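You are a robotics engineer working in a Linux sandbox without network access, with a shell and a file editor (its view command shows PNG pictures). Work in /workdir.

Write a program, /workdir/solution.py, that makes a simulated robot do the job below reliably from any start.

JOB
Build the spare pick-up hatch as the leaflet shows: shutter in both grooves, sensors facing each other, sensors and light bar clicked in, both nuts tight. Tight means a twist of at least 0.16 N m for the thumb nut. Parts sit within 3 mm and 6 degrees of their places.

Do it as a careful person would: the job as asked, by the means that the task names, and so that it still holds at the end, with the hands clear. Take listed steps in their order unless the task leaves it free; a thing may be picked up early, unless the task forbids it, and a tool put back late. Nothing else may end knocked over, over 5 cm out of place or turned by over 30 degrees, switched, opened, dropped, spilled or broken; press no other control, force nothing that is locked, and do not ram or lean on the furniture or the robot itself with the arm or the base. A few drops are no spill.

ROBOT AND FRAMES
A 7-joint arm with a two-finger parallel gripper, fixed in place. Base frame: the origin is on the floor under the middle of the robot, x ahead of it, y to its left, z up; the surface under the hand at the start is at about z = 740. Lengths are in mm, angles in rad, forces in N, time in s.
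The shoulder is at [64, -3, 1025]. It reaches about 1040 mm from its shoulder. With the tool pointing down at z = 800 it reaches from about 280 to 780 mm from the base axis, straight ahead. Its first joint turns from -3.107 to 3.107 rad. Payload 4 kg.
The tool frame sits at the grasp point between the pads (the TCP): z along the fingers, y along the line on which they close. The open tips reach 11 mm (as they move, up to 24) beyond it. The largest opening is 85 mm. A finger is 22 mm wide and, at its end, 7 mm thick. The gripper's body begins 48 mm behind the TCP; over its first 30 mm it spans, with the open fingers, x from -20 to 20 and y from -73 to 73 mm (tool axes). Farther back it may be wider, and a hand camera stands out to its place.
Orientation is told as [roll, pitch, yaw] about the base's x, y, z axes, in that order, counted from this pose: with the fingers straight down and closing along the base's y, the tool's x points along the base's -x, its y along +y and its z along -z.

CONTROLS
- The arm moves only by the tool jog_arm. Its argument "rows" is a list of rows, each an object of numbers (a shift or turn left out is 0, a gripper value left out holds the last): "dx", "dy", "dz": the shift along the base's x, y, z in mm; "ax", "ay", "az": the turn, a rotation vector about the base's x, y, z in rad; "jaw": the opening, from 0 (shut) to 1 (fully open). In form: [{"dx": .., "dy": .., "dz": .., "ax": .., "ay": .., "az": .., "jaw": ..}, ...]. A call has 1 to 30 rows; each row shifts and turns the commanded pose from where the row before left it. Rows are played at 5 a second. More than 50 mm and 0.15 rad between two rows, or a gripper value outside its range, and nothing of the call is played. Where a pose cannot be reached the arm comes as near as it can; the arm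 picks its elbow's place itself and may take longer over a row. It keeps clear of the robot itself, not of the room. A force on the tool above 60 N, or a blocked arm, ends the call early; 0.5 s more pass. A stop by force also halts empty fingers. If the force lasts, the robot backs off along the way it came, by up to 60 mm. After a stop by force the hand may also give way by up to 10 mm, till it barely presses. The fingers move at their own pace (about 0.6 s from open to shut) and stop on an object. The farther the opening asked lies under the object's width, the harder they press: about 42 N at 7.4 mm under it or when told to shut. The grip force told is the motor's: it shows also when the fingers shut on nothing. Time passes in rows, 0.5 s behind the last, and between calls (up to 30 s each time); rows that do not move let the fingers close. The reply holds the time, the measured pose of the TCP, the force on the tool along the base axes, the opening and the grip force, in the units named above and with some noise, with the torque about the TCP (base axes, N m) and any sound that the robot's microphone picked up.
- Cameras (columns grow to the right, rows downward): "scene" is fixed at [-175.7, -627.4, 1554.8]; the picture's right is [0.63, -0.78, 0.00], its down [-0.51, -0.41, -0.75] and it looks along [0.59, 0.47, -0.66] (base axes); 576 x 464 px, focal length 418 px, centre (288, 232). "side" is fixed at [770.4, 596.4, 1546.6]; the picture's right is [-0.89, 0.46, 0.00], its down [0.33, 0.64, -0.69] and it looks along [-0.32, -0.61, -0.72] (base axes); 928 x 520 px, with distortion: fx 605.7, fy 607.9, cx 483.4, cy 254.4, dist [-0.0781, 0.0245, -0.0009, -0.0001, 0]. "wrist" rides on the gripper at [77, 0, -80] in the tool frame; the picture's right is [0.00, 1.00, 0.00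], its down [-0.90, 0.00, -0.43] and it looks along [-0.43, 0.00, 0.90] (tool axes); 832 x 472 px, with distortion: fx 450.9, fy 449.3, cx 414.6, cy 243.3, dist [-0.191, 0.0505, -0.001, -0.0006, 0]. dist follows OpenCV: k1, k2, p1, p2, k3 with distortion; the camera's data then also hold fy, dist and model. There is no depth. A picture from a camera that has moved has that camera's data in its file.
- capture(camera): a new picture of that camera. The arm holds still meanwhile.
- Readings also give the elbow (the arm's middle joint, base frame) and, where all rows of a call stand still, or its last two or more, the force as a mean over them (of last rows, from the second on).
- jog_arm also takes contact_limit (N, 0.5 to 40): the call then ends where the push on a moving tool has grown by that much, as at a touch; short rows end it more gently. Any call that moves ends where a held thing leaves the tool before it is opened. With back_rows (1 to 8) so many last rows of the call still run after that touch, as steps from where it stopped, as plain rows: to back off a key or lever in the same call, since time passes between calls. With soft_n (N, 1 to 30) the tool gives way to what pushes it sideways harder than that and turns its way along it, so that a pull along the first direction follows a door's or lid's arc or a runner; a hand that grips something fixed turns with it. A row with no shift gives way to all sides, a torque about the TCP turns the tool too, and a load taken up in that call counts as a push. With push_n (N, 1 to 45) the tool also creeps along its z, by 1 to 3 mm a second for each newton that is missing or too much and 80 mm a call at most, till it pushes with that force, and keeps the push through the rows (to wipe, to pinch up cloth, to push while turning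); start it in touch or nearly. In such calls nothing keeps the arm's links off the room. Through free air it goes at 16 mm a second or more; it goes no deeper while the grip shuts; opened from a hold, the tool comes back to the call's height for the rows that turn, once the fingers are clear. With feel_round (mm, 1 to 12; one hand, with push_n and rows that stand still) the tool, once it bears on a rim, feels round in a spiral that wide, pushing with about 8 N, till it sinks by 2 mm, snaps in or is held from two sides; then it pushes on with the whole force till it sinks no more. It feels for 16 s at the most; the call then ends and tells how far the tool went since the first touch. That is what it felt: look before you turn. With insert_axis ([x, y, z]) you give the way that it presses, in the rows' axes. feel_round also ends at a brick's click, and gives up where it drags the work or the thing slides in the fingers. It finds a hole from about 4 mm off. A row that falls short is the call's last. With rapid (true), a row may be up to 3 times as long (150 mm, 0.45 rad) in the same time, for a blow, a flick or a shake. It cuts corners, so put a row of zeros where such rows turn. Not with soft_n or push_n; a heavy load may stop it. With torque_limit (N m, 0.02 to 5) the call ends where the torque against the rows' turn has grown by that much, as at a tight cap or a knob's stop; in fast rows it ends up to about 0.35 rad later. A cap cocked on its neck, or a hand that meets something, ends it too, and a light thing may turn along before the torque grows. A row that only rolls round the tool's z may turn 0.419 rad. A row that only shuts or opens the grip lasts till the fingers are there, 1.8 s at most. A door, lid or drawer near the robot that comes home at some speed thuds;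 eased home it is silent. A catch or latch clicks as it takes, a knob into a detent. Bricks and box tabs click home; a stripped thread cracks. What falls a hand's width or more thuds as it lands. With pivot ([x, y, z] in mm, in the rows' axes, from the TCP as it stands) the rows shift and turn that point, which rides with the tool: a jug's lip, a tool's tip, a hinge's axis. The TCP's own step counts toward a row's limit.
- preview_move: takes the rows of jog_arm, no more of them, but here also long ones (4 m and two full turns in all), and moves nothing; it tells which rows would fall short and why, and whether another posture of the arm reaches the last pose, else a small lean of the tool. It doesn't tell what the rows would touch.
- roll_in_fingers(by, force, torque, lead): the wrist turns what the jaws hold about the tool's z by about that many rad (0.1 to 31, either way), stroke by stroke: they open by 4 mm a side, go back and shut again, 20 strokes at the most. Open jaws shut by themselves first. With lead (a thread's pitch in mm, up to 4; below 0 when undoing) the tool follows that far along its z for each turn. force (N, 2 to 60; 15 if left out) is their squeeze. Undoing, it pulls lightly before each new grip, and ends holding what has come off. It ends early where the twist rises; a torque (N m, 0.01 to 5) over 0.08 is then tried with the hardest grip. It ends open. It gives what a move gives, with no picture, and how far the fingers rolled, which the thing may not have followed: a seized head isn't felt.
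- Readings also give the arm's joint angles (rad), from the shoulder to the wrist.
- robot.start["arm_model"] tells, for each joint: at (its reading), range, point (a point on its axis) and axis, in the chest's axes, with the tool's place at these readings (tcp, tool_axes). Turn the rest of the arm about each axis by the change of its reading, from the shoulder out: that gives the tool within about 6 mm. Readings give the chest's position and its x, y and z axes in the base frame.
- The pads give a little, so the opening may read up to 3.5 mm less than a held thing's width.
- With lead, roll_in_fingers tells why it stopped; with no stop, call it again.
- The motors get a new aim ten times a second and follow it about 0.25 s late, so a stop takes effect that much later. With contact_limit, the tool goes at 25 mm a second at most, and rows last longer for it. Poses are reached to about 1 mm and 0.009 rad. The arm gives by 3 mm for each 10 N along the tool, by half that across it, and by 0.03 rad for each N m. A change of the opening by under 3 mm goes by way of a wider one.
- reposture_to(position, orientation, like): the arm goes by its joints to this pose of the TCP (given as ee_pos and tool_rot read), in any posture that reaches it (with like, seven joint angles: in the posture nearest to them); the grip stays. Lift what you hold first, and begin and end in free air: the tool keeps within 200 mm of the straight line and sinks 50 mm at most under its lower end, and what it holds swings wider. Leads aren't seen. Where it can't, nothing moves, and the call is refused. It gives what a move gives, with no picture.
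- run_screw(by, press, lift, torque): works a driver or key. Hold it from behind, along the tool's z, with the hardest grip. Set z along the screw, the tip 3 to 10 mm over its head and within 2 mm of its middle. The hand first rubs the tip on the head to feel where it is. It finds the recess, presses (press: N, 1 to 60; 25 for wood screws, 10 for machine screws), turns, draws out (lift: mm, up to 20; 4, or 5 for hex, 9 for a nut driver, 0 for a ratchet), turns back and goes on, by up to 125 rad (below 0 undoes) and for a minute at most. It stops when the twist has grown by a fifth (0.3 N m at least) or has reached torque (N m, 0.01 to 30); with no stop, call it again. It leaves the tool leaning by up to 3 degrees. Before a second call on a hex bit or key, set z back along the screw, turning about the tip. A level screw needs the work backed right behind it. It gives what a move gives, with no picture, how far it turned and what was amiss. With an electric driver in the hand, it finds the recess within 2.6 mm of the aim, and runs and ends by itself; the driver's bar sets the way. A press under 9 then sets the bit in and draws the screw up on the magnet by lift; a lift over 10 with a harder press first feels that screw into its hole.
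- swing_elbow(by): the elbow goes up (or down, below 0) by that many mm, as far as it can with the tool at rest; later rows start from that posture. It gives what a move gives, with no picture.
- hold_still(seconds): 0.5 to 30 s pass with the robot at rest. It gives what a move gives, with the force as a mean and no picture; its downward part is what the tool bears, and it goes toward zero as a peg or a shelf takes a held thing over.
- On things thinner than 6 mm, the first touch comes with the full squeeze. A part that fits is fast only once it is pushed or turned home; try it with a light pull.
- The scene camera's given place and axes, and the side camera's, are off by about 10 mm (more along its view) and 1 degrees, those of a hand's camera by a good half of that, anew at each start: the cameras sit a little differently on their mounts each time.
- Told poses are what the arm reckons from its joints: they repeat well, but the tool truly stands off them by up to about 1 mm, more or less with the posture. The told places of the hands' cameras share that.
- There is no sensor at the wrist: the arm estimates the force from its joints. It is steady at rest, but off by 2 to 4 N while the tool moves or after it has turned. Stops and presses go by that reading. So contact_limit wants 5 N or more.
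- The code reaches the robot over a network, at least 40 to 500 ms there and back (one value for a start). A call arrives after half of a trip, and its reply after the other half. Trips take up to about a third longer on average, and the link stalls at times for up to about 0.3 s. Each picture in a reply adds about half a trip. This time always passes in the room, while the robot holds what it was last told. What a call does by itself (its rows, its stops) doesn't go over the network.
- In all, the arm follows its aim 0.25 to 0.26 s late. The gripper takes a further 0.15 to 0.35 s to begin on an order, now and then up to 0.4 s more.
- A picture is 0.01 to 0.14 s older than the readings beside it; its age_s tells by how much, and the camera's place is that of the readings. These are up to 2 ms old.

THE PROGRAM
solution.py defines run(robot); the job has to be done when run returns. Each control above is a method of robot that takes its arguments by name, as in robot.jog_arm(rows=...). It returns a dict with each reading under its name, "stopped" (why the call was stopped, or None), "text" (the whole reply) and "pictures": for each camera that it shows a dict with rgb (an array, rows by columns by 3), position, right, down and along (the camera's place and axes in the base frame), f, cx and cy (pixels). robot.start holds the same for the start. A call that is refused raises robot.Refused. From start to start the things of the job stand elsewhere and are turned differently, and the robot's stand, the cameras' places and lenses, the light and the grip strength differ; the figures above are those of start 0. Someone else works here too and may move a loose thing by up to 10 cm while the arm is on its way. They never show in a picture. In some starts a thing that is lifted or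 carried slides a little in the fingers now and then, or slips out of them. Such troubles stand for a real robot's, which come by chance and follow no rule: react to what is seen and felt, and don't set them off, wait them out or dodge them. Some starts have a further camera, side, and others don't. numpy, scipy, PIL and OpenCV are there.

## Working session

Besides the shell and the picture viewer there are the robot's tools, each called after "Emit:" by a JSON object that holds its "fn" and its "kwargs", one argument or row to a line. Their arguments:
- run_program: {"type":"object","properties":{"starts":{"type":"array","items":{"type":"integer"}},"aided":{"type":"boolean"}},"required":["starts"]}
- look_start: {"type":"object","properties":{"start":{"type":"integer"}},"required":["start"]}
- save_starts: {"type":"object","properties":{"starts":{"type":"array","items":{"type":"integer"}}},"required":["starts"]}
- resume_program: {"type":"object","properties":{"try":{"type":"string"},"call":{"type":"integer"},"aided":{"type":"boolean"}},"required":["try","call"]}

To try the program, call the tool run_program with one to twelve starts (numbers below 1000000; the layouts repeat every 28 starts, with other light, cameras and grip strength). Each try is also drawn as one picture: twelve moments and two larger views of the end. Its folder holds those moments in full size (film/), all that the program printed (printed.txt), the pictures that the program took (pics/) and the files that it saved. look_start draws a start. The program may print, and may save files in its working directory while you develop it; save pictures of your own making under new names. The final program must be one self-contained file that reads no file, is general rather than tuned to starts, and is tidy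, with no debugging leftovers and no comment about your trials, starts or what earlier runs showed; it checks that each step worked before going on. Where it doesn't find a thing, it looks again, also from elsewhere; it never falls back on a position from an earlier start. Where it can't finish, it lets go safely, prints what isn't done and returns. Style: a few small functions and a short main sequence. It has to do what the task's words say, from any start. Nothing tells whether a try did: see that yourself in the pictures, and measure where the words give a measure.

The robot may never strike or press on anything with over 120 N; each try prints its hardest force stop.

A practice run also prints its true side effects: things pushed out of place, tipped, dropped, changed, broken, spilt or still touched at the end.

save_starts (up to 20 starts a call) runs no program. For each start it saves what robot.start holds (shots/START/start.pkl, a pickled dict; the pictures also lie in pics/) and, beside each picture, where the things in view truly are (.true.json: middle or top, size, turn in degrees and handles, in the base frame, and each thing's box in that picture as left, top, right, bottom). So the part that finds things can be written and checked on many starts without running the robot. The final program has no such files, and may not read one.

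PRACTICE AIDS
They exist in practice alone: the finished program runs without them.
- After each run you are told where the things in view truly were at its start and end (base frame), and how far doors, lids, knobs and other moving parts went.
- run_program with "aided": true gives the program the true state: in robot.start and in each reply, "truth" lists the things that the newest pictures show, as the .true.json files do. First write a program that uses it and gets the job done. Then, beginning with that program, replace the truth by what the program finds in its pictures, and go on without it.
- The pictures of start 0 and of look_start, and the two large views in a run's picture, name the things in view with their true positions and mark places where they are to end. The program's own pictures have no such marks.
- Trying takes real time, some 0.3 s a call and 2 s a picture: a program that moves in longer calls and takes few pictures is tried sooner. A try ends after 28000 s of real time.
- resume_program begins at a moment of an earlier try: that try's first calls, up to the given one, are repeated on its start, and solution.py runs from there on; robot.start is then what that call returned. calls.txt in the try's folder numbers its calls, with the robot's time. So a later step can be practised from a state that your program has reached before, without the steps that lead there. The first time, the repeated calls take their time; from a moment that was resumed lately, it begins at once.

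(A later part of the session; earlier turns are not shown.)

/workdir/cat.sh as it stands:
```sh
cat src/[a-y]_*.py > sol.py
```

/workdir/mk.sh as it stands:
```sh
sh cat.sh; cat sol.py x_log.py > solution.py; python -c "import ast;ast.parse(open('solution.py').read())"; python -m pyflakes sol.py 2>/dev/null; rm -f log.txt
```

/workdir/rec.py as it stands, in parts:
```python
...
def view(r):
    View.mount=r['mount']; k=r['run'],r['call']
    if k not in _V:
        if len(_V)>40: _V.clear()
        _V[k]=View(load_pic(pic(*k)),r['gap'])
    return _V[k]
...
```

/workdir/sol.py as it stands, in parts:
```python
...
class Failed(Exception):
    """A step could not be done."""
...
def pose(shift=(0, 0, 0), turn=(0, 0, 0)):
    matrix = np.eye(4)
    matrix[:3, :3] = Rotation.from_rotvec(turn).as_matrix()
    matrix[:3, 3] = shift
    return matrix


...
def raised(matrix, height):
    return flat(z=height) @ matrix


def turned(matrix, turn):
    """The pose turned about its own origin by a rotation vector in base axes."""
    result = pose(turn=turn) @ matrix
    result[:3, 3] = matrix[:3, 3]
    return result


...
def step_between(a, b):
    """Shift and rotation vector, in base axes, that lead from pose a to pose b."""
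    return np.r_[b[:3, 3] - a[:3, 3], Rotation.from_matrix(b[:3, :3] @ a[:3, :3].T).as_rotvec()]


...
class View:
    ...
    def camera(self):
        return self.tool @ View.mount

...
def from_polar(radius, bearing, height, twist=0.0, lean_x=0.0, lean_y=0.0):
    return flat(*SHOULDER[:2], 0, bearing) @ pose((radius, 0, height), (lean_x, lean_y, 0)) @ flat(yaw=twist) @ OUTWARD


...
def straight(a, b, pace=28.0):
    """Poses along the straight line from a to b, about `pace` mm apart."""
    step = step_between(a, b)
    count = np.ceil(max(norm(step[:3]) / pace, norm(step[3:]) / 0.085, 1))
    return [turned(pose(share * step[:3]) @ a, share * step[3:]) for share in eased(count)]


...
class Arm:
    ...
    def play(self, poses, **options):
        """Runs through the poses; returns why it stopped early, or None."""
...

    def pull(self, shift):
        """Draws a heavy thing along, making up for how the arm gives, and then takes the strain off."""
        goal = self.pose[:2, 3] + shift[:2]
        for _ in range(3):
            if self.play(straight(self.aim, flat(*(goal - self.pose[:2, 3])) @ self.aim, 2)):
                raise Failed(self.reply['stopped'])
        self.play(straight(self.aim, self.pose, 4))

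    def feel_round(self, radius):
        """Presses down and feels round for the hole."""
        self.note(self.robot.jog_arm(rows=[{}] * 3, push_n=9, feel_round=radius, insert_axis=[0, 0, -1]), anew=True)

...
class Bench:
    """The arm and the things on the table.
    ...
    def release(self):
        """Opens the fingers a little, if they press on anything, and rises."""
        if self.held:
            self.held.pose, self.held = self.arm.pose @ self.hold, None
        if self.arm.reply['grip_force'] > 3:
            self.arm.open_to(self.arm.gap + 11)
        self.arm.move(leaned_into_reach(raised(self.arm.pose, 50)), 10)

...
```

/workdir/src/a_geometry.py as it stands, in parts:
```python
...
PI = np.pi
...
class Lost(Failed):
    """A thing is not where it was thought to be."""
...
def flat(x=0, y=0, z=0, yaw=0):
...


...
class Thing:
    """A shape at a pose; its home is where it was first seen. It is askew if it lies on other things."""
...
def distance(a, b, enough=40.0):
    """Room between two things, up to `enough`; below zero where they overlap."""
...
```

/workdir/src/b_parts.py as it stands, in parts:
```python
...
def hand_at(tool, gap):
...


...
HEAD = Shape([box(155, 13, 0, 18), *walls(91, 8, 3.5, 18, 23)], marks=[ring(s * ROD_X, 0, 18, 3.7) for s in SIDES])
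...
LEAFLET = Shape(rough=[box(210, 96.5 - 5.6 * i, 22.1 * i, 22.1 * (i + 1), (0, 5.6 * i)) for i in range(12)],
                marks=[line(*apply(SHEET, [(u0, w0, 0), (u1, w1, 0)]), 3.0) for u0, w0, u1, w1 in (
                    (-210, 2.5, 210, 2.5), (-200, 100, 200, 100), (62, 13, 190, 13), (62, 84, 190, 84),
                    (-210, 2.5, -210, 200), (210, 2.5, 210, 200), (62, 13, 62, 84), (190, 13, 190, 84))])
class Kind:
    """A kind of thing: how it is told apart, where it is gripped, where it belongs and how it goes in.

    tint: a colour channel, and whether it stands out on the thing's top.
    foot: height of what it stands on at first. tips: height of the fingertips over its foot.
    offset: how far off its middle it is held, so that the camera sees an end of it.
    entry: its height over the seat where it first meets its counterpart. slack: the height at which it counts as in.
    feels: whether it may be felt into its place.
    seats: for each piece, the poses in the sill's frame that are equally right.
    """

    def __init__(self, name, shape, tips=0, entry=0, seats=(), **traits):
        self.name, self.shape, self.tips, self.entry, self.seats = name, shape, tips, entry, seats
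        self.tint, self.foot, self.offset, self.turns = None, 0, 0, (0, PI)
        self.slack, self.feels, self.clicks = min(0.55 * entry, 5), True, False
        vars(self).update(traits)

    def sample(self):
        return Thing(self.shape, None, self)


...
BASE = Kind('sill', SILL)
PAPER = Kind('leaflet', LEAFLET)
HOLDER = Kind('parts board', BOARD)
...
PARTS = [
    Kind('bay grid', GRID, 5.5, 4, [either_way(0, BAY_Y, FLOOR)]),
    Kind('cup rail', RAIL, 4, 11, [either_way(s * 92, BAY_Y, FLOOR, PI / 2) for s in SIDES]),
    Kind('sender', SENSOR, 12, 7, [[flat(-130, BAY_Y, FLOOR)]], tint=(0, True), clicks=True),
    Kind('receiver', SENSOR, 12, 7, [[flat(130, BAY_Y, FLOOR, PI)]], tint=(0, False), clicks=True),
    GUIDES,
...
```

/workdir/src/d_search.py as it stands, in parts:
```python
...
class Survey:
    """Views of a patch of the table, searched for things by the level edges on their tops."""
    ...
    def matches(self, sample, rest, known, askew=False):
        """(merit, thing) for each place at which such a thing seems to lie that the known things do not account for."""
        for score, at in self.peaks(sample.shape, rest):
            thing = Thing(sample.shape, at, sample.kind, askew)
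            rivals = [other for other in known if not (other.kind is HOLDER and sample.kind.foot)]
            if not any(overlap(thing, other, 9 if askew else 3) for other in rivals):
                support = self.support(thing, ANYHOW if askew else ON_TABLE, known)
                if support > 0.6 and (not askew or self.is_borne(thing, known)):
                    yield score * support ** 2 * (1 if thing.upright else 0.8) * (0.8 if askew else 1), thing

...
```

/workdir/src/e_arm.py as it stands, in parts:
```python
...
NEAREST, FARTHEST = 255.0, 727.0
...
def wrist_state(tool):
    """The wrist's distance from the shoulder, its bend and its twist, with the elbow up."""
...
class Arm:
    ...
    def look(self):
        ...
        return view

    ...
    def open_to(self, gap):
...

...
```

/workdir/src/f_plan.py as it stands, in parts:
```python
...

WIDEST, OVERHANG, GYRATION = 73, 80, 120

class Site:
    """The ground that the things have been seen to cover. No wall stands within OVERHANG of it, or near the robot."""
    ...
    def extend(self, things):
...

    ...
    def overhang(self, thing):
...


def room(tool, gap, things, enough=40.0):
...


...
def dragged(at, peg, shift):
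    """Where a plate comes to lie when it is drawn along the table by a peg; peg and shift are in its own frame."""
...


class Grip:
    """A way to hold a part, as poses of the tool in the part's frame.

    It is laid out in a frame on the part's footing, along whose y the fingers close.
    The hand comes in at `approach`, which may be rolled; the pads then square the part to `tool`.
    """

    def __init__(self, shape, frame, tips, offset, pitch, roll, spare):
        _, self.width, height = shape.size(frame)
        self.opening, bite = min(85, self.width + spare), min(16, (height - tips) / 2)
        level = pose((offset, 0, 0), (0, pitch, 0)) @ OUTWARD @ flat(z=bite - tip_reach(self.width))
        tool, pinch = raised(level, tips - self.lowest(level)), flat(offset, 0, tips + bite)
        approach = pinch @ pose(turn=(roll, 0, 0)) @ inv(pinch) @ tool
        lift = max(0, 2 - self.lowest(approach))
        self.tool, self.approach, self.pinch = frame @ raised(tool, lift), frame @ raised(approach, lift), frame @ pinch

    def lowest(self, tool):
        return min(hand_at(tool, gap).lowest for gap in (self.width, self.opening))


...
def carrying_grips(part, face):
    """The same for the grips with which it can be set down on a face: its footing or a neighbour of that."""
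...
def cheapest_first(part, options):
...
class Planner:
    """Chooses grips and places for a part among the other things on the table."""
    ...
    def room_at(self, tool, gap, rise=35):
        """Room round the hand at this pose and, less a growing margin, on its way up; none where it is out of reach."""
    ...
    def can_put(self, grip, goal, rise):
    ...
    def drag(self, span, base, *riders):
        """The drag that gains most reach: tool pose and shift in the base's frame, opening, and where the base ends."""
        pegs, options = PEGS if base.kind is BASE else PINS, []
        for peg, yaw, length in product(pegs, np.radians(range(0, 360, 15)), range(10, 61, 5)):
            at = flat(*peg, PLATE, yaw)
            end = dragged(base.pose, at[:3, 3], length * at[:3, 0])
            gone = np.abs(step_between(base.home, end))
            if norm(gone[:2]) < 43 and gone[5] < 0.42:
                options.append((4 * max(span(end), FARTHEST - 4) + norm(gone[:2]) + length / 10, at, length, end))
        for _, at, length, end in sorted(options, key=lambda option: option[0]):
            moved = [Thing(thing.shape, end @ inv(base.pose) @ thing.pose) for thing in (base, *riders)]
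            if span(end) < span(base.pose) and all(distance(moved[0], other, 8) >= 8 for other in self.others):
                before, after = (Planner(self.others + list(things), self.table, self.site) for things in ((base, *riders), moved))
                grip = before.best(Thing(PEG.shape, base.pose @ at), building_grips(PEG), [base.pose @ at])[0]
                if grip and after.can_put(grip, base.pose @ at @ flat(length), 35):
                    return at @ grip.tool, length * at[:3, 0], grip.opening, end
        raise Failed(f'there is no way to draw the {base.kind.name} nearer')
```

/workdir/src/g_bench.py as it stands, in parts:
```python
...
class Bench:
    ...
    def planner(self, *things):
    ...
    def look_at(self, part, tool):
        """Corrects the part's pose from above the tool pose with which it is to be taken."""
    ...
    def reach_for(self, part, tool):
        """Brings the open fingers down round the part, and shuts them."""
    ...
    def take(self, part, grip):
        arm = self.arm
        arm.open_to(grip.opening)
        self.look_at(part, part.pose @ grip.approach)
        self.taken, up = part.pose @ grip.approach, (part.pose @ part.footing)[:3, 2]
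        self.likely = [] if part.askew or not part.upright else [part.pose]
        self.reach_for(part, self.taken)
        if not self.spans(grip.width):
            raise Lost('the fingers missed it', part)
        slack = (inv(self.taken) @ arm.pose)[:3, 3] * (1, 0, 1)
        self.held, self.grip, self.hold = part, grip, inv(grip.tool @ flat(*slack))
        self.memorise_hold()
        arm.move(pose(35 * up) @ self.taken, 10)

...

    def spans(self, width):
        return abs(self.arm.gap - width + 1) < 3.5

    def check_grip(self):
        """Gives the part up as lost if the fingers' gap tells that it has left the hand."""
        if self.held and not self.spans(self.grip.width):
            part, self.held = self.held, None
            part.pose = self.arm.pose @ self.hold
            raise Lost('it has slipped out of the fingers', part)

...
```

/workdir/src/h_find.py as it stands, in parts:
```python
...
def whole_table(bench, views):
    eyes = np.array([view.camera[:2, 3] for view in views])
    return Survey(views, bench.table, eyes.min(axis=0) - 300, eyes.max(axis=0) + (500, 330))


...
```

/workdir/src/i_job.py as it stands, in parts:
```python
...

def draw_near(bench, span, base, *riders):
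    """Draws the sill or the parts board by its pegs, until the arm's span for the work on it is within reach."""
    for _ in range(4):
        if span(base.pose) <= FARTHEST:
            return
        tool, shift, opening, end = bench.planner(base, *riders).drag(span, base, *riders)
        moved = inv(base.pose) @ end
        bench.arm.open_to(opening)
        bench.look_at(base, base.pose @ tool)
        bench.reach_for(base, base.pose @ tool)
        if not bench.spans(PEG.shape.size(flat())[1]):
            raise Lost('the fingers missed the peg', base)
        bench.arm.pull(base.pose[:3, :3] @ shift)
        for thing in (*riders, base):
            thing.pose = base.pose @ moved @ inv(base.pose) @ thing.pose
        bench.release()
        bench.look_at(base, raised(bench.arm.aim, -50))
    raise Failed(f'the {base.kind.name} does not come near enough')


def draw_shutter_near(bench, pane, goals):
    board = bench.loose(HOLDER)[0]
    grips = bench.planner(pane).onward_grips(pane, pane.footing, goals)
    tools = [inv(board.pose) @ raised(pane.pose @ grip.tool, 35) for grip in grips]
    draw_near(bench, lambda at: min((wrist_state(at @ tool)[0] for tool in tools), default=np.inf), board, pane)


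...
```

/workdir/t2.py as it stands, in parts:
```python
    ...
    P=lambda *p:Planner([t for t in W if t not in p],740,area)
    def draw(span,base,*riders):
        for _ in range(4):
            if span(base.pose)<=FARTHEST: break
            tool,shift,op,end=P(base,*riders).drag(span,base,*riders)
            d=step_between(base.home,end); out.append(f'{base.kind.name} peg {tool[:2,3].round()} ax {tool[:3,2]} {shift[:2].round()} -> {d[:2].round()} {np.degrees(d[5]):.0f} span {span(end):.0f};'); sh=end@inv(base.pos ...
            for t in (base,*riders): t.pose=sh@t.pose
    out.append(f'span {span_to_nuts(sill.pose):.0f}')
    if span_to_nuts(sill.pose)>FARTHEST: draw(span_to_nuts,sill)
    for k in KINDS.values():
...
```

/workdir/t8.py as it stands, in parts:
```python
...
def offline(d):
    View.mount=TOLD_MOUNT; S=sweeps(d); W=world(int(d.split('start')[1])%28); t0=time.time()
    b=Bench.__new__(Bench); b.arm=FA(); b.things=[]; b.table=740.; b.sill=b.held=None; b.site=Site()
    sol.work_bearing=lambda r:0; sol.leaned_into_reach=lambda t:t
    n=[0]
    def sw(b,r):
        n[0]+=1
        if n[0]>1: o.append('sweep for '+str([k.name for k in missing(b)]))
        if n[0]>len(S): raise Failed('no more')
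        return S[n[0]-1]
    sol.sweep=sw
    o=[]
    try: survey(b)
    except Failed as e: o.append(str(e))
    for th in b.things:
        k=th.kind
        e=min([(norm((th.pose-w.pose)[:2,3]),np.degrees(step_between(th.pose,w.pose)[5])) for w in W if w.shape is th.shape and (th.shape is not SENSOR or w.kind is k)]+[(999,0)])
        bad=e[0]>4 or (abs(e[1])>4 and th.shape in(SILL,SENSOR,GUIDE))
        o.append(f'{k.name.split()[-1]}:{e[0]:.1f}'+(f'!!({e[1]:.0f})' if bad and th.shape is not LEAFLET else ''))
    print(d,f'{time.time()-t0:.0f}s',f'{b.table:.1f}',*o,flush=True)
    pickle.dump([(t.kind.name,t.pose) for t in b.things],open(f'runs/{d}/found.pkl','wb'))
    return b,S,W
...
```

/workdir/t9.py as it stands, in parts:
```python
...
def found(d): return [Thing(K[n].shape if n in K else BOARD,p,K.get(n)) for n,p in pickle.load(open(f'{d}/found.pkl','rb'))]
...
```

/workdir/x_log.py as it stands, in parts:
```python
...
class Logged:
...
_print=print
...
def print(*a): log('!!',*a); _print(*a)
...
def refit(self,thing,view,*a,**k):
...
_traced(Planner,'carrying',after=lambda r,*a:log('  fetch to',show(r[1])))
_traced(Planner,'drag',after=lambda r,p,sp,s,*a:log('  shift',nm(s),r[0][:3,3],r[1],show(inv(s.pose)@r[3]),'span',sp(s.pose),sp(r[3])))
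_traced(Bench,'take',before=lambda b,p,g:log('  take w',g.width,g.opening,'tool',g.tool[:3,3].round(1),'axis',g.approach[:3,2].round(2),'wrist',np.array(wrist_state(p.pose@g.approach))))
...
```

View /workdir/v/a.png

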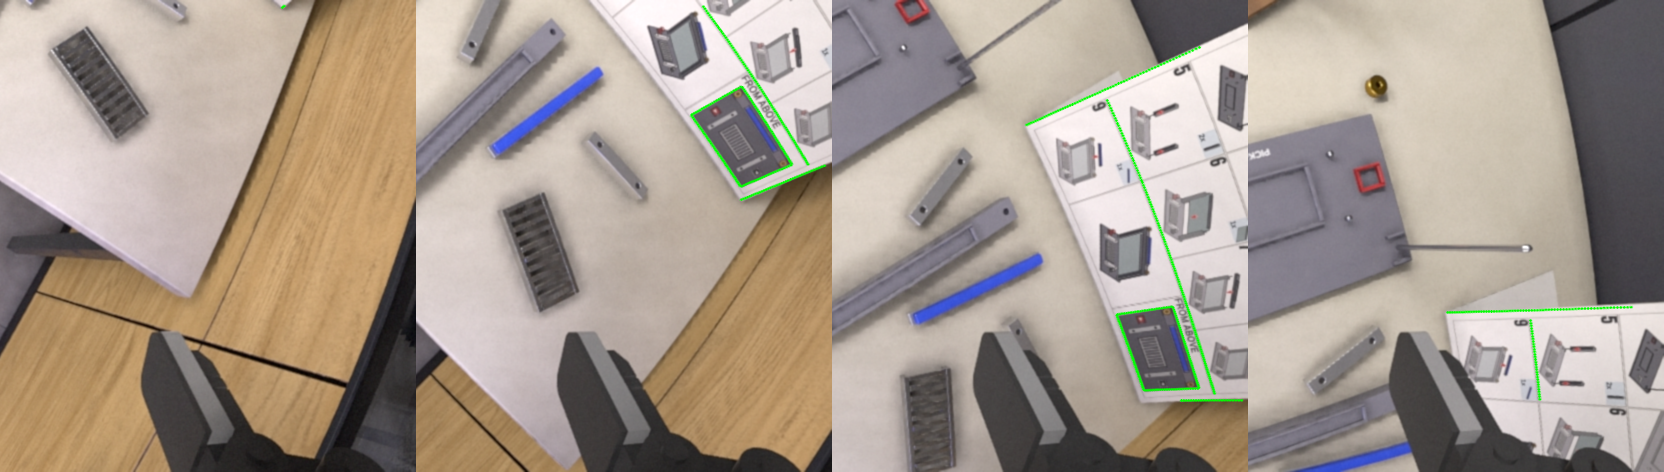

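```bash
cd /workdir && python - <<'E'
def sub(f,a,b):
    s=open(f).read(); assert s.count(a)==1,(f,a,s.count(a)); open(f,'w').write(s.replace(a,b))
sub('src/h_find.py','''    eyes = np.array([view.camera[:2, 3] for view in views])
    return Survey(views, bench.table, eyes.min(axis=0) - 300, eyes.max(axis=0) + (500, 330))
''','''    arc = [from_polar(radius, bench.bearing + np.radians(angle), 0)[:2, 3]
           for radius, half in ((200, 80), (820, 72), (1120, 40)) for angle in range(-half, half + 1, 8)]
    return Survey(views, bench.table, np.min(arc, axis=0), np.max(arc, axis=0))
''')
sub('src/d_search.py',"if support > 0.6 and","if support > sample.kind.sure and")
sub('src/b_parts.py',"self.tint, self.foot, self.offset, self.turns = None, 0, 0, (0, PI)","self.tint, self.sure, self.foot, self.offset, self.turns = None, 0.6, 0, 0, (0, PI)")
sub('src/b_parts.py',"Kind('leaflet', LEAFLET)","Kind('leaflet', LEAFLET, sure=0.8)")
sub('src/b_parts.py',"    tint: a colour channel, and whether it stands out on the thing's top.\n","    tint: a colour channel, and whether it stands out on the thing's top. sure: the share of its edges that must be seen.\n")
sub('t8.py',"sol.work_bearing=lambda r:0;","c=S[0][4].camera; sol.work_bearing=lambda r:np.arctan2(c[1,3],c[0,3]-60);")
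E
sh mk.sh; (timeout 500 python t8.py 022_start12 022_start24 > o1.txt & timeout 500 python t8.py 022_start1 022_start7 > o2.txt; wait); cat o1.txt o2.txt
cat > solution.py <<'E'
def show(r): print(r['time'],r['ee_pos'],r['tool_rot'],'F',r['wrist_force'],'T',r['ft_torque'],r['finger_gap'],r['grip_force'],r['stopped'])
def run(robot):
    show(robot.start)
    robot.capture(camera='wrist')
    for i in range(10):
        r=robot.jog_arm(rows=[{'dx':-2.0,'dy':-0.035}]*3+[{}]*2); show(r)
        if i in(2,4,5,6): t=[t for t in robot.capture(camera='wrist')['truth'] if t['name']=='hatch sill']; print(t and (t[0]['centre'],t[0]['yaw']))
        if r['stopped']: break
    robot.capture(camera='wrist')
E
```

```text
022_start12 61s 740.3 sill:1.5 leaflet:999.0 bar:1.6 guide:0.9 guide:1.6 board:3.9 shutter:1.5 grid:1.3 bar:2.8 rail:1.6 rail:1.5 sender:1.3 receiver:0.8 nut:0.9 nut:1.6
022_start24 64s 740.6 sill:1.6 leaflet:999.0 bar:1.4 guide:2.3 guide:2.0 board:3.3 shutter:3.9 grid:2.2 bar:0.9 rail:1.6 rail:1.9 sender:2.7 receiver:1.7 nut:2.5 nut:2.7
022_start1 69s 739.7 sill:1.7 leaflet:30.6 bar:1.1 guide:0.5 guide:1.0 board:1.4 shutter:1.2 grid:2.3 bar:0.8 rail:1.7 rail:1.0 sender:0.6 receiver:1.2 nut:0.8 nut:0.6
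022_start7 68s 740.5 sill:0.7 leaflet:76.9 bar:1.2 guide:0.2 guide:0.9 board:3.3 shutter:1.8 grid:1.2 bar:1.5 rail:0.5 rail:1.4 sender:0.2 receiver:0.6 nut:0.2 nut:0.2
```

Emit:
{"fn": "resume_program", "kwargs": {
  "try": "022_start24",
  "call": 29,
  "aided": true
}}

```text
start 24: the program ran to its end; ended at 109 s after 11 calls; force stops 0; side effects: none; picture: runs/023_start24/film.png
truly, at the start (base frame, mm): hatch sill middle [596.0, 275.0, 839.0], turned 46.0 degrees; door guide middle [378.0, 554.0, 832.0], turned -140.0 degrees; cup rail middle [670.0, 148.0, 747.0], turned -67.0 degrees; door guide middle [422.0, 477.0, 832.0], turned -160.0 degrees; cup rail middle [879.0, 67.0, 747.0], turned -146.0 degrees; bay grid middle [737.0, -71.0, 746.0], turned 133.0 degrees; shutter pane middle [455.0, 548.0, 828.0], turned -60.0 degrees; head bar middle [906.0, 196.0, 751.0], turned 130.0 degrees; beam sender middle [293.0, 394.0, 756.0], turned -66.0 degrees; beam receiver middle [324.0, 329.0, 756.0], turned 100.0 degrees; thumb nut middle [353.0, 384.0, 746.0], turned -90.0 degrees; thumb nut middle [212.0, 550.0, 746.0], turned 89.0 degrees; light bar middle [766.0, 52.0, 748.0], turned -37.0 degrees
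truly, at the end (base frame, mm): hatch sill middle [584.0, 275.0, 839.0], turned 49.0 degrees; door guide middle [378.0, 554.0, 832.0], turned -140.0 degrees; cup rail middle [670.0, 148.0, 747.0], turned -67.0 degrees; door guide middle [422.0, 477.0, 832.0], turned -160.0 degrees; cup rail middle [879.0, 67.0, 747.0], turned -146.0 degrees; bay grid middle [737.0, -71.0, 746.0], turned 133.0 degrees; shutter pane middle [455.0, 548.0, 828.0], turned -60.0 degrees; head bar middle [906.0, 196.0, 751.0], turned 130.0 degrees; beam sender middle [293.0, 394.0, 756.0], turned -66.0 degrees; beam receiver middle [324.0, 329.0, 756.0], turned 100.0 degrees; thumb nut middle [353.0, 384.0, 746.0], turned -90.0 degrees; thumb nut middle [212.0, 550.0, 746.0], turned 89.0 degrees; light bar middle [766.0, 52.0, 748.0], turned -37.0 degrees; parts board middle [427.0, 531.0, 761.0], turned -60.0 degrees; hatch leaflet middle [967.0, 340.0, 873.0], turned -47.0 degrees
96.8 [647.8, 352.5, 781.1] [0.002, 0.004, 1.592] F [1.0, -1.0, 0.8] T [-0.07, 0.57, -0.04] 5.5 27.3 None
98.9 [647.5, 352.4, 781.1] [-0.014, 0.0, 1.597] F [9.9, 1.0, 1.0] T [0.1, 0.32, -0.06] 5.5 26.4 None
100.6 [646.8, 352.1, 781.1] [-0.03, -0.004, 1.597] F [20.8, 2.9, 1.2] T [0.17, 0.11, -0.1] 5.5 26.8 None
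102.3 [641.8, 352.6, 782.2] [-0.033, -0.004, 1.597] F [22.1, 4.1, -0.9] T [0.2, -0.1, -0.09] 5.5 26.2 None
([592.0, 275.0, 839.0], 47.0)
104.4 [636.8, 353.0, 783.2] [-0.037, -0.007, 1.594] F [24.2, 3.7, -0.4] T [0.59, -0.11, -0.09] 6.1 26.3 None
106.1 [631.3, 353.3, 784.0] [-0.04, -0.007, 1.593] F [22.7, 3.7, -3.4] T [0.43, -0.06, -0.02] 5.5 26.1 None
([585.0, 275.0, 839.0], 49.0)
107.7 [614.4, 353.0, 779.3] [-0.003, 0.002, 1.595] F [2.0, -0.9, 0.0] T [0.18, 0.39, 0.08] 0.0 19.3 stopped in row 3: the held thing left the tool; the commanded pose is now the measured one
([584.0, 275.0, 839.0], 49.0)
```

```bash
cd /workdir && python - <<'E'
s=open('src/e_arm.py').read()
i=s.index("    def pull("); j=s.index("    def feel_round")
s=s[:i]+'''    def pull(self, shift):
        """Draws a heavy thing along in steps that make up for how the arm gives, and then takes the strain off."""
        start = raised(self.pose, -1.5)
        for share in [*np.linspace(0, 1, int(norm(shift) / 6) + 2)[1:], 1]:
            miss = step_between(self.pose, pose(share * shift) @ start)
            if self.play(straight(self.aim, turned(pose(miss[:3]) @ self.aim, miss[3:]), 3)):
                raise Failed(self.reply['stopped'])
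        self.play(straight(self.aim, self.pose, 4))

'''+s[j:]
open('src/e_arm.py','w').write(s)
E
sh mk.sh; cat > x5.py <<'E'
def run(robot):
    robot=Logged(robot,True); b=Bench(robot)
    b.arm.pull(np.array([-50,-0.9,0])); b.release()
    _print(open('log.txt').read())
E
cat sol.py x_log.py x5.py > solution.py
```

```text
(no output)
```

Emit:
{"fn": "resume_program", "kwargs": {
  "try": "022_start24",
  "call": 29
}}

```text
start 24: the program crashed; ended at 107 s after 6 calls; force stops 0; side effects: hatch sill is still touched; picture: runs/024_start24/film.png
truly, at the start (base frame, mm): hatch sill middle [596.0, 275.0, 839.0], turned 46.0 degrees; door guide middle [378.0, 554.0, 832.0], turned -140.0 degrees; cup rail middle [670.0, 148.0, 747.0], turned -67.0 degrees; door guide middle [422.0, 477.0, 832.0], turned -160.0 degrees; cup rail middle [879.0, 67.0, 747.0], turned -146.0 degrees; bay grid middle [737.0, -71.0, 746.0], turned 133.0 degrees; shutter pane middle [455.0, 548.0, 828.0], turned -60.0 degrees; head bar middle [906.0, 196.0, 751.0], turned 130.0 degrees; beam sender middle [293.0, 394.0, 756.0], turned -66.0 degrees; beam receiver middle [324.0, 329.0, 756.0], turned 100.0 degrees; thumb nut middle [353.0, 384.0, 746.0], turned -90.0 degrees; thumb nut middle [212.0, 550.0, 746.0], turned 89.0 degrees; light bar middle [766.0, 52.0, 748.0], turned -37.0 degrees
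truly, at the end (base frame, mm): hatch sill middle [583.0, 274.0, 839.0], turned 49.0 degrees; door guide middle [378.0, 554.0, 832.0], turned -140.0 degrees; cup rail middle [670.0, 148.0, 747.0], turned -67.0 degrees; door guide middle [422.0, 477.0, 832.0], turned -160.0 degrees; cup rail middle [879.0, 67.0, 747.0], turned -146.0 degrees; bay grid middle [737.0, -71.0, 746.0], turned 133.0 degrees; shutter pane middle [455.0, 548.0, 828.0], turned -60.0 degrees; head bar middle [906.0, 196.0, 751.0], turned 130.0 degrees; beam sender middle [293.0, 394.0, 756.0], turned -66.0 degrees; beam receiver middle [324.0, 329.0, 756.0], turned 100.0 degrees; thumb nut middle [353.0, 384.0, 746.0], turned -90.0 degrees; thumb nut middle [212.0, 550.0, 746.0], turned 89.0 degrees; light bar middle [766.0, 52.0, 748.0], turned -37.0 degrees; parts board middle [427.0, 531.0, 761.0], turned -60.0 degrees; hatch leaflet middle [967.0, 340.0, 873.0], turned -47.0 degrees
Traceback (most recent call last):
  File "solution.py", line 1646, in run
    b.arm.pull(np.array([-50,-0.9,0])); b.release()
    ~~~~~~~~~~^^^^^^^^^^^^^^^^^^^^^^^^
  File "solution.py", line 886, in pull
    raise Failed(self.reply['stopped'])
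<run_path>.Failed: stopped in row 6: the arm was blocked; the commanded pose is now the measured one
```

```bash
cd /workdir && cat runs/024_start24/log.txt | cut -c1-230
```

```text
   #1 jog_ 2  97.9 [647.4, 352.4, 781.1] F [8.7, -0.1, -0.1] T [0.25, 0.3, -0.07] gap 5.5 26.2
   #2 jog_ 4  99.7 [644.2, 352.5, 781.8] F [22.9, 3.6, -0.2] T [0.36, -0.39, 0.14] gap 5.5 26.2
   #3 jog_ 5  101.4 [634.7, 353.2, 782.6] F [28.6, 5.4, -1.1] T [0.43, 0.08, -0.07] gap 6.1 26.3
   #4 jog_ 4  103.1 [630.5, 353.3, 782.8] F [29.0, 5.6, 3.2] T [0.26, -0.09, -0.13] gap 5.5 26.7
   #5 jog_ 4  104.7 [630.1, 353.0, 782.7] F [30.3, 2.4, 6.2] T [0.43, -0.05, -0.01] gap 6.1 26.7
   #6 jog_ 6  107.1 [629.1, 353.1, 782.7] F [-0.9, -2.1, 0.4] T [0.24, 0.33, -0.09] gap 6.1 26.5 stops so far: 1 stopped in row 6: the arm was blocked
```

```bash
cd /workdir && python - <<'E'
def sub(f,a,b):
    s=open(f).read(); assert s.count(a)==1,(f,a,s.count(a)); open(f,'w').write(s.replace(a,b))
s=open('src/e_arm.py').read()
i=s.index("    def pull("); j=s.index("    def feel_round")
s=s[:i]+'''    def pull(self, shift):
        """Draws a heavy thing along, making up for how the arm gives, and then takes the strain off."""
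        goal = self.pose[:2, 3] + shift[:2]
        for sink in (2, 1, 0):
            if self.play(straight(self.aim, flat(*(goal - self.pose[:2, 3]), -sink) @ self.aim, 3)):
                raise Failed(self.reply['stopped'])
        self.play(straight(self.aim, self.pose, 4))

'''+s[j:]
open('src/e_arm.py','w').write(s)
sub('src/f_plan.py',"""                if grip and after.can_put(grip, base.pose @ at @ flat(length), 35):
                    return at @ grip.tool, length * at[:3, 0], grip.opening, end
""","""                if grip and after.can_put(grip, base.pose @ at @ flat(length), 35):
                    return at, grip, min(length, STROKE) * at[:3, 0]
""")
sub('src/f_plan.py',"The drag that gains most reach: tool pose and shift in the base's frame, opening, and where the base ends.","The first stroke of the drag that gains the most reach: a peg's pose and shift in the base's frame, and a grip.")
sub('src/f_plan.py',"return at, grip, min(length, STROKE) * at[:3, 0]","return at, min(length, STROKE) * at[:3, 0], grip")
sub('src/f_plan.py',"range(10, 61, 5)","range(5, 61, 5)")
sub('src/f_plan.py',"WIDEST, OVERHANG, GYRATION = 73, 80, 120","WIDEST, OVERHANG, GYRATION, STROKE = 73, 80, 120, 13")
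s=open('src/i_job.py').read()
i=s.index("def draw_near"); j=s.index("def draw_shutter_near")
s=s[:i]+'''def draw_near(bench, span, base, *riders):
    """Draws the sill or the parts board by its pegs, until the arm's span for the work on it is within reach."""
    for _ in range(8):
        if span(base.pose) <= FARTHEST:
            return
        peg, shift, grip = bench.planner(base, *riders).drag(span, base, *riders)
        bench.arm.open_to(grip.opening)
        bench.look_at(base, base.pose @ peg @ grip.tool)
        bench.reach_for(base, base.pose @ peg @ grip.tool)
        if not bench.spans(grip.width):
            raise Lost('the fingers missed the peg', base)
        bench.arm.pull(base.pose[:3, :3] @ shift)
        move = dragged(base.pose, peg[:3, 3], shift) @ inv(base.pose)
        for thing in (base, *riders):
            thing.pose = move @ thing.pose
        bench.release()
        if bench.refit(base, bench.arm.look()) < 0.45:
            raise Lost('it has not followed the fingers', base)
    raise Failed(f'the {base.kind.name} does not come near enough')


'''+s[j:]
open('src/i_job.py','w').write(s)
sub('x_log.py',"r[0][:3,3],r[1],show(inv(s.pose)@r[3]),'span',sp(s.pose),sp(r[3])))","r[0][:3,3],r[1],'gone',step_between(s.home,s.pose),'span',sp(s.pose)))")
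s=open('t2.py').read()
i=s.index("    def draw("); j=s.index("    out.append(f'span")
s=s[:i]+'''    def draw(span,base,*riders):
        for _ in range(8):
            if span(base.pose)<=FARTHEST: break
            peg,shift,g=P(base,*riders).drag(span,base,*riders); end=dragged(base.pose,peg[:3,3],shift)
            d=step_between(base.home,end); out.append(f'{peg[:2,3].round()}{shift[:2].round()}'); sh=end@inv(base.pose)
            for t in (base,*riders): t.pose=sh@t.pose
        out.append(f'{base.kind.name} -> {d[:2].round()} {np.degrees(d[5]):.0f} span {span(end):.0f};')
'''+s[j:]
open('t2.py','w').write(s)
sub('src/g_bench.py',"""        if not self.spans(grip.width):
            raise Lost('the fingers missed it', part)
""","""        if not self.spans(grip.width, grip.skew):
            raise Lost('the fingers missed it', part)
""")
sub('src/g_bench.py',"""    def spans(self, width):
        return abs(self.arm.gap - width + 1) < 3.5
""","""    def spans(self, width, skew=0):
        return -4.5 < self.arm.gap - width < 2.5 + skew
""")
sub('src/g_bench.py',"not self.spans(self.grip.width):\n            part, self.held","not self.spans(self.grip.width, self.grip.skew):\n            part, self.held")
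sub('src/f_plan.py',"        self.opening, bite = min(85, self.width + spare), min(16, (height - tips) / 2)\n","        self.opening, self.skew = min(85, self.width + spare), (height - tips) * abs(roll)\n        bite = min(16, (height - tips) / 2)\n")
sub('src/f_plan.py',"The hand comes in at `approach`, which may be rolled; the pads then square the part to `tool`.","The hand comes in at `approach`, which may be rolled, so that the part seems wider by `skew`.\n    The pads then square the part to `tool`.")
E
sh mk.sh; timeout 500 python t2.py 3 12 17 24
cat > t14.py <<'E'
from tw import *
import pickle
KK={k.name:k for k in PARTS+[BASE,PAPER,HOLDER]}
W=[Thing(KK[n].shape,p,KK[n]) for n,p in pickle.load(open('runs/022_start24/found.pkl','rb'))]
site=Site(); site.extend(W)
W=[t for t in W if t.kind.name in('sill','leaflet','parts board','head bar','thumb nut','light bar')]
p=[t for t in W if t.shape is HEAD][0]; P=Planner([t for t in W if t is not p],740.6,site)
print([(t.kind.name,round(distance(p,t,200))) for t in W])
rows=[]
for c,g in cheapest_first(p,carrying_grips(p,p.footing)):
    T=p.pose@g.approach; w=wrist_state(raised(T,35)); w0=wrist_state(T)
    if max(w[0],w0[0])<740: rows.append((round(c,1),g.tool[:3,3].round(),g.approach[:3,2].round(2),g.opening,np.array(w0),round(w[0]),round(hand_at(T,g.opening).lowest-740.6,1),round(site.overhang(hand_at(T,g.opening))),round(room(T,g.opening,P.others),1),round(P.room_at(T,g.opening),1)))
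print(len(rows))
for r in rows[:14]: print(*r)
print([r for r in rows if r[-1]>1.5][:2])
E
python t14.py
```

```text
3 4s span 635 [ 45. -28.][-9. -9.] [ 45. -28.][  7. -11.] parts board -> [-11. -14.] -3 span 726; pane [-0.34  0.   -0.94]
12 2s span 762 [92. 17.][ 9. -9.] [92. 17.][11. -7.] [92. 17.][13. -3.] [92. 17.][ 5. -9.] sill -> [-35. -16.] -8 span 723;
17 2s span 745 [92. 17.][11. -7.] [-92.  17.][9. 9.] sill -> [-14. -14.] -4 span 724;
24 7s span 771 [92. 17.][-9.  9.] [92. 17.][-11.   6.] [92. 17.][-6. 11.] [-92.  17.][ -3. -13.] [-92.  17.][ -3. -13.] sill -> [-18. -21.] 13 span 723; cup rail:fetch(2s,242mm,[ 0.5   0.08 -0.86]) head bar:NONE
[('sill', 38), ('leaflet', 26), ('head bar', 0), ('parts board', 200), ('light bar', 160), ('thumb nut', 200), ('thumb nut', 200)]
68
45.0 [ 7.  0. 33.] [-0.5  -0.22 -0.84] 50.0 [738.76   1.2    1.73] 740 2.1 -140 11.3 0
45.0 [ 7. -0. 33.] [-0.5  -0.22 -0.84] 50.0 [738.76   1.2   -1.41] 740 2.1 -119 11.3 0
47.8 [82.  0. 33.] [-0.34 -0.24 -0.91] 50.0 [725.84   1.1    1.72] 728 2.1 -187 7.5 0
47.8 [86.  0. 31.] [-0.64 -0.13 -0.75] 50.0 [739.67   1.32   1.55] 740 2.3 -128 0.6 0
47.8 [86. -0. 31.] [-0.64 -0.13 -0.75] 50.0 [739.67   1.32  -1.59] 740 2.3 -128 0.6 0
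47.8 [82. -0. 33.] [-0.34 -0.24 -0.91] 50.0 [725.84   1.1   -1.42] 728 2.1 -174 7.5 0
48.0 [ 7.  0. 33.] [-0.5  -0.22 -0.84] 38.0 [738.76   1.2    1.73] 740 2.1 -139 15.4 0
48.0 [ 7. -0. 33.] [-0.5  -0.22 -0.84] 38.0 [738.76   1.2   -1.41] 740 2.1 -119 15.4 0
48.7 [44.  0. 33.] [-0.5  -0.22 -0.84] 50.0 [728.03   1.08   1.61] 729 2.1 -177 9.3 0
48.7 [44. -0. 33.] [-0.5  -0.22 -0.84] 50.0 [728.03   1.08  -1.54] 729 2.1 -156 9.3 0
50.0 [ 9.  0. 33.] [-0.64 -0.2  -0.74] 50.0 [733.98   1.13   1.54] 734 2.1 -140 8.9 0
50.0 [ 9. -0. 33.] [-0.64 -0.2  -0.74] 50.0 [733.98   1.13  -1.6 ] 734 2.1 -140 8.9 0
50.8 [82.  0. 33.] [-0.34 -0.24 -0.91] 38.0 [725.84   1.1    1.72] 728 2.1 -188 10.7 0
50.8 [86.  0. 31.] [-0.64 -0.13 -0.75] 38.0 [739.66   1.32   1.55] 740 2.1 -128 6.3 0
[(np.float64(52.8), array([84.,  0., 33.]), array([-0.5 , -0.22, -0.84]), np.float64(50.0), array([718.4 ,   1.03,   1.5 ]), 720, np.float64(2.1), -184, np.float64(7.5), np.float64(7.5)), (np.float64(52.8), array([84., -0., 33.]), array([-0.5 , -0.22, -0.84]), np.float64(50.0), array([718.4 ,   1.03,  -1.64]), 720, np.float64(2.1), -184, np.float64(7.5), np.float64(7.5))]
```

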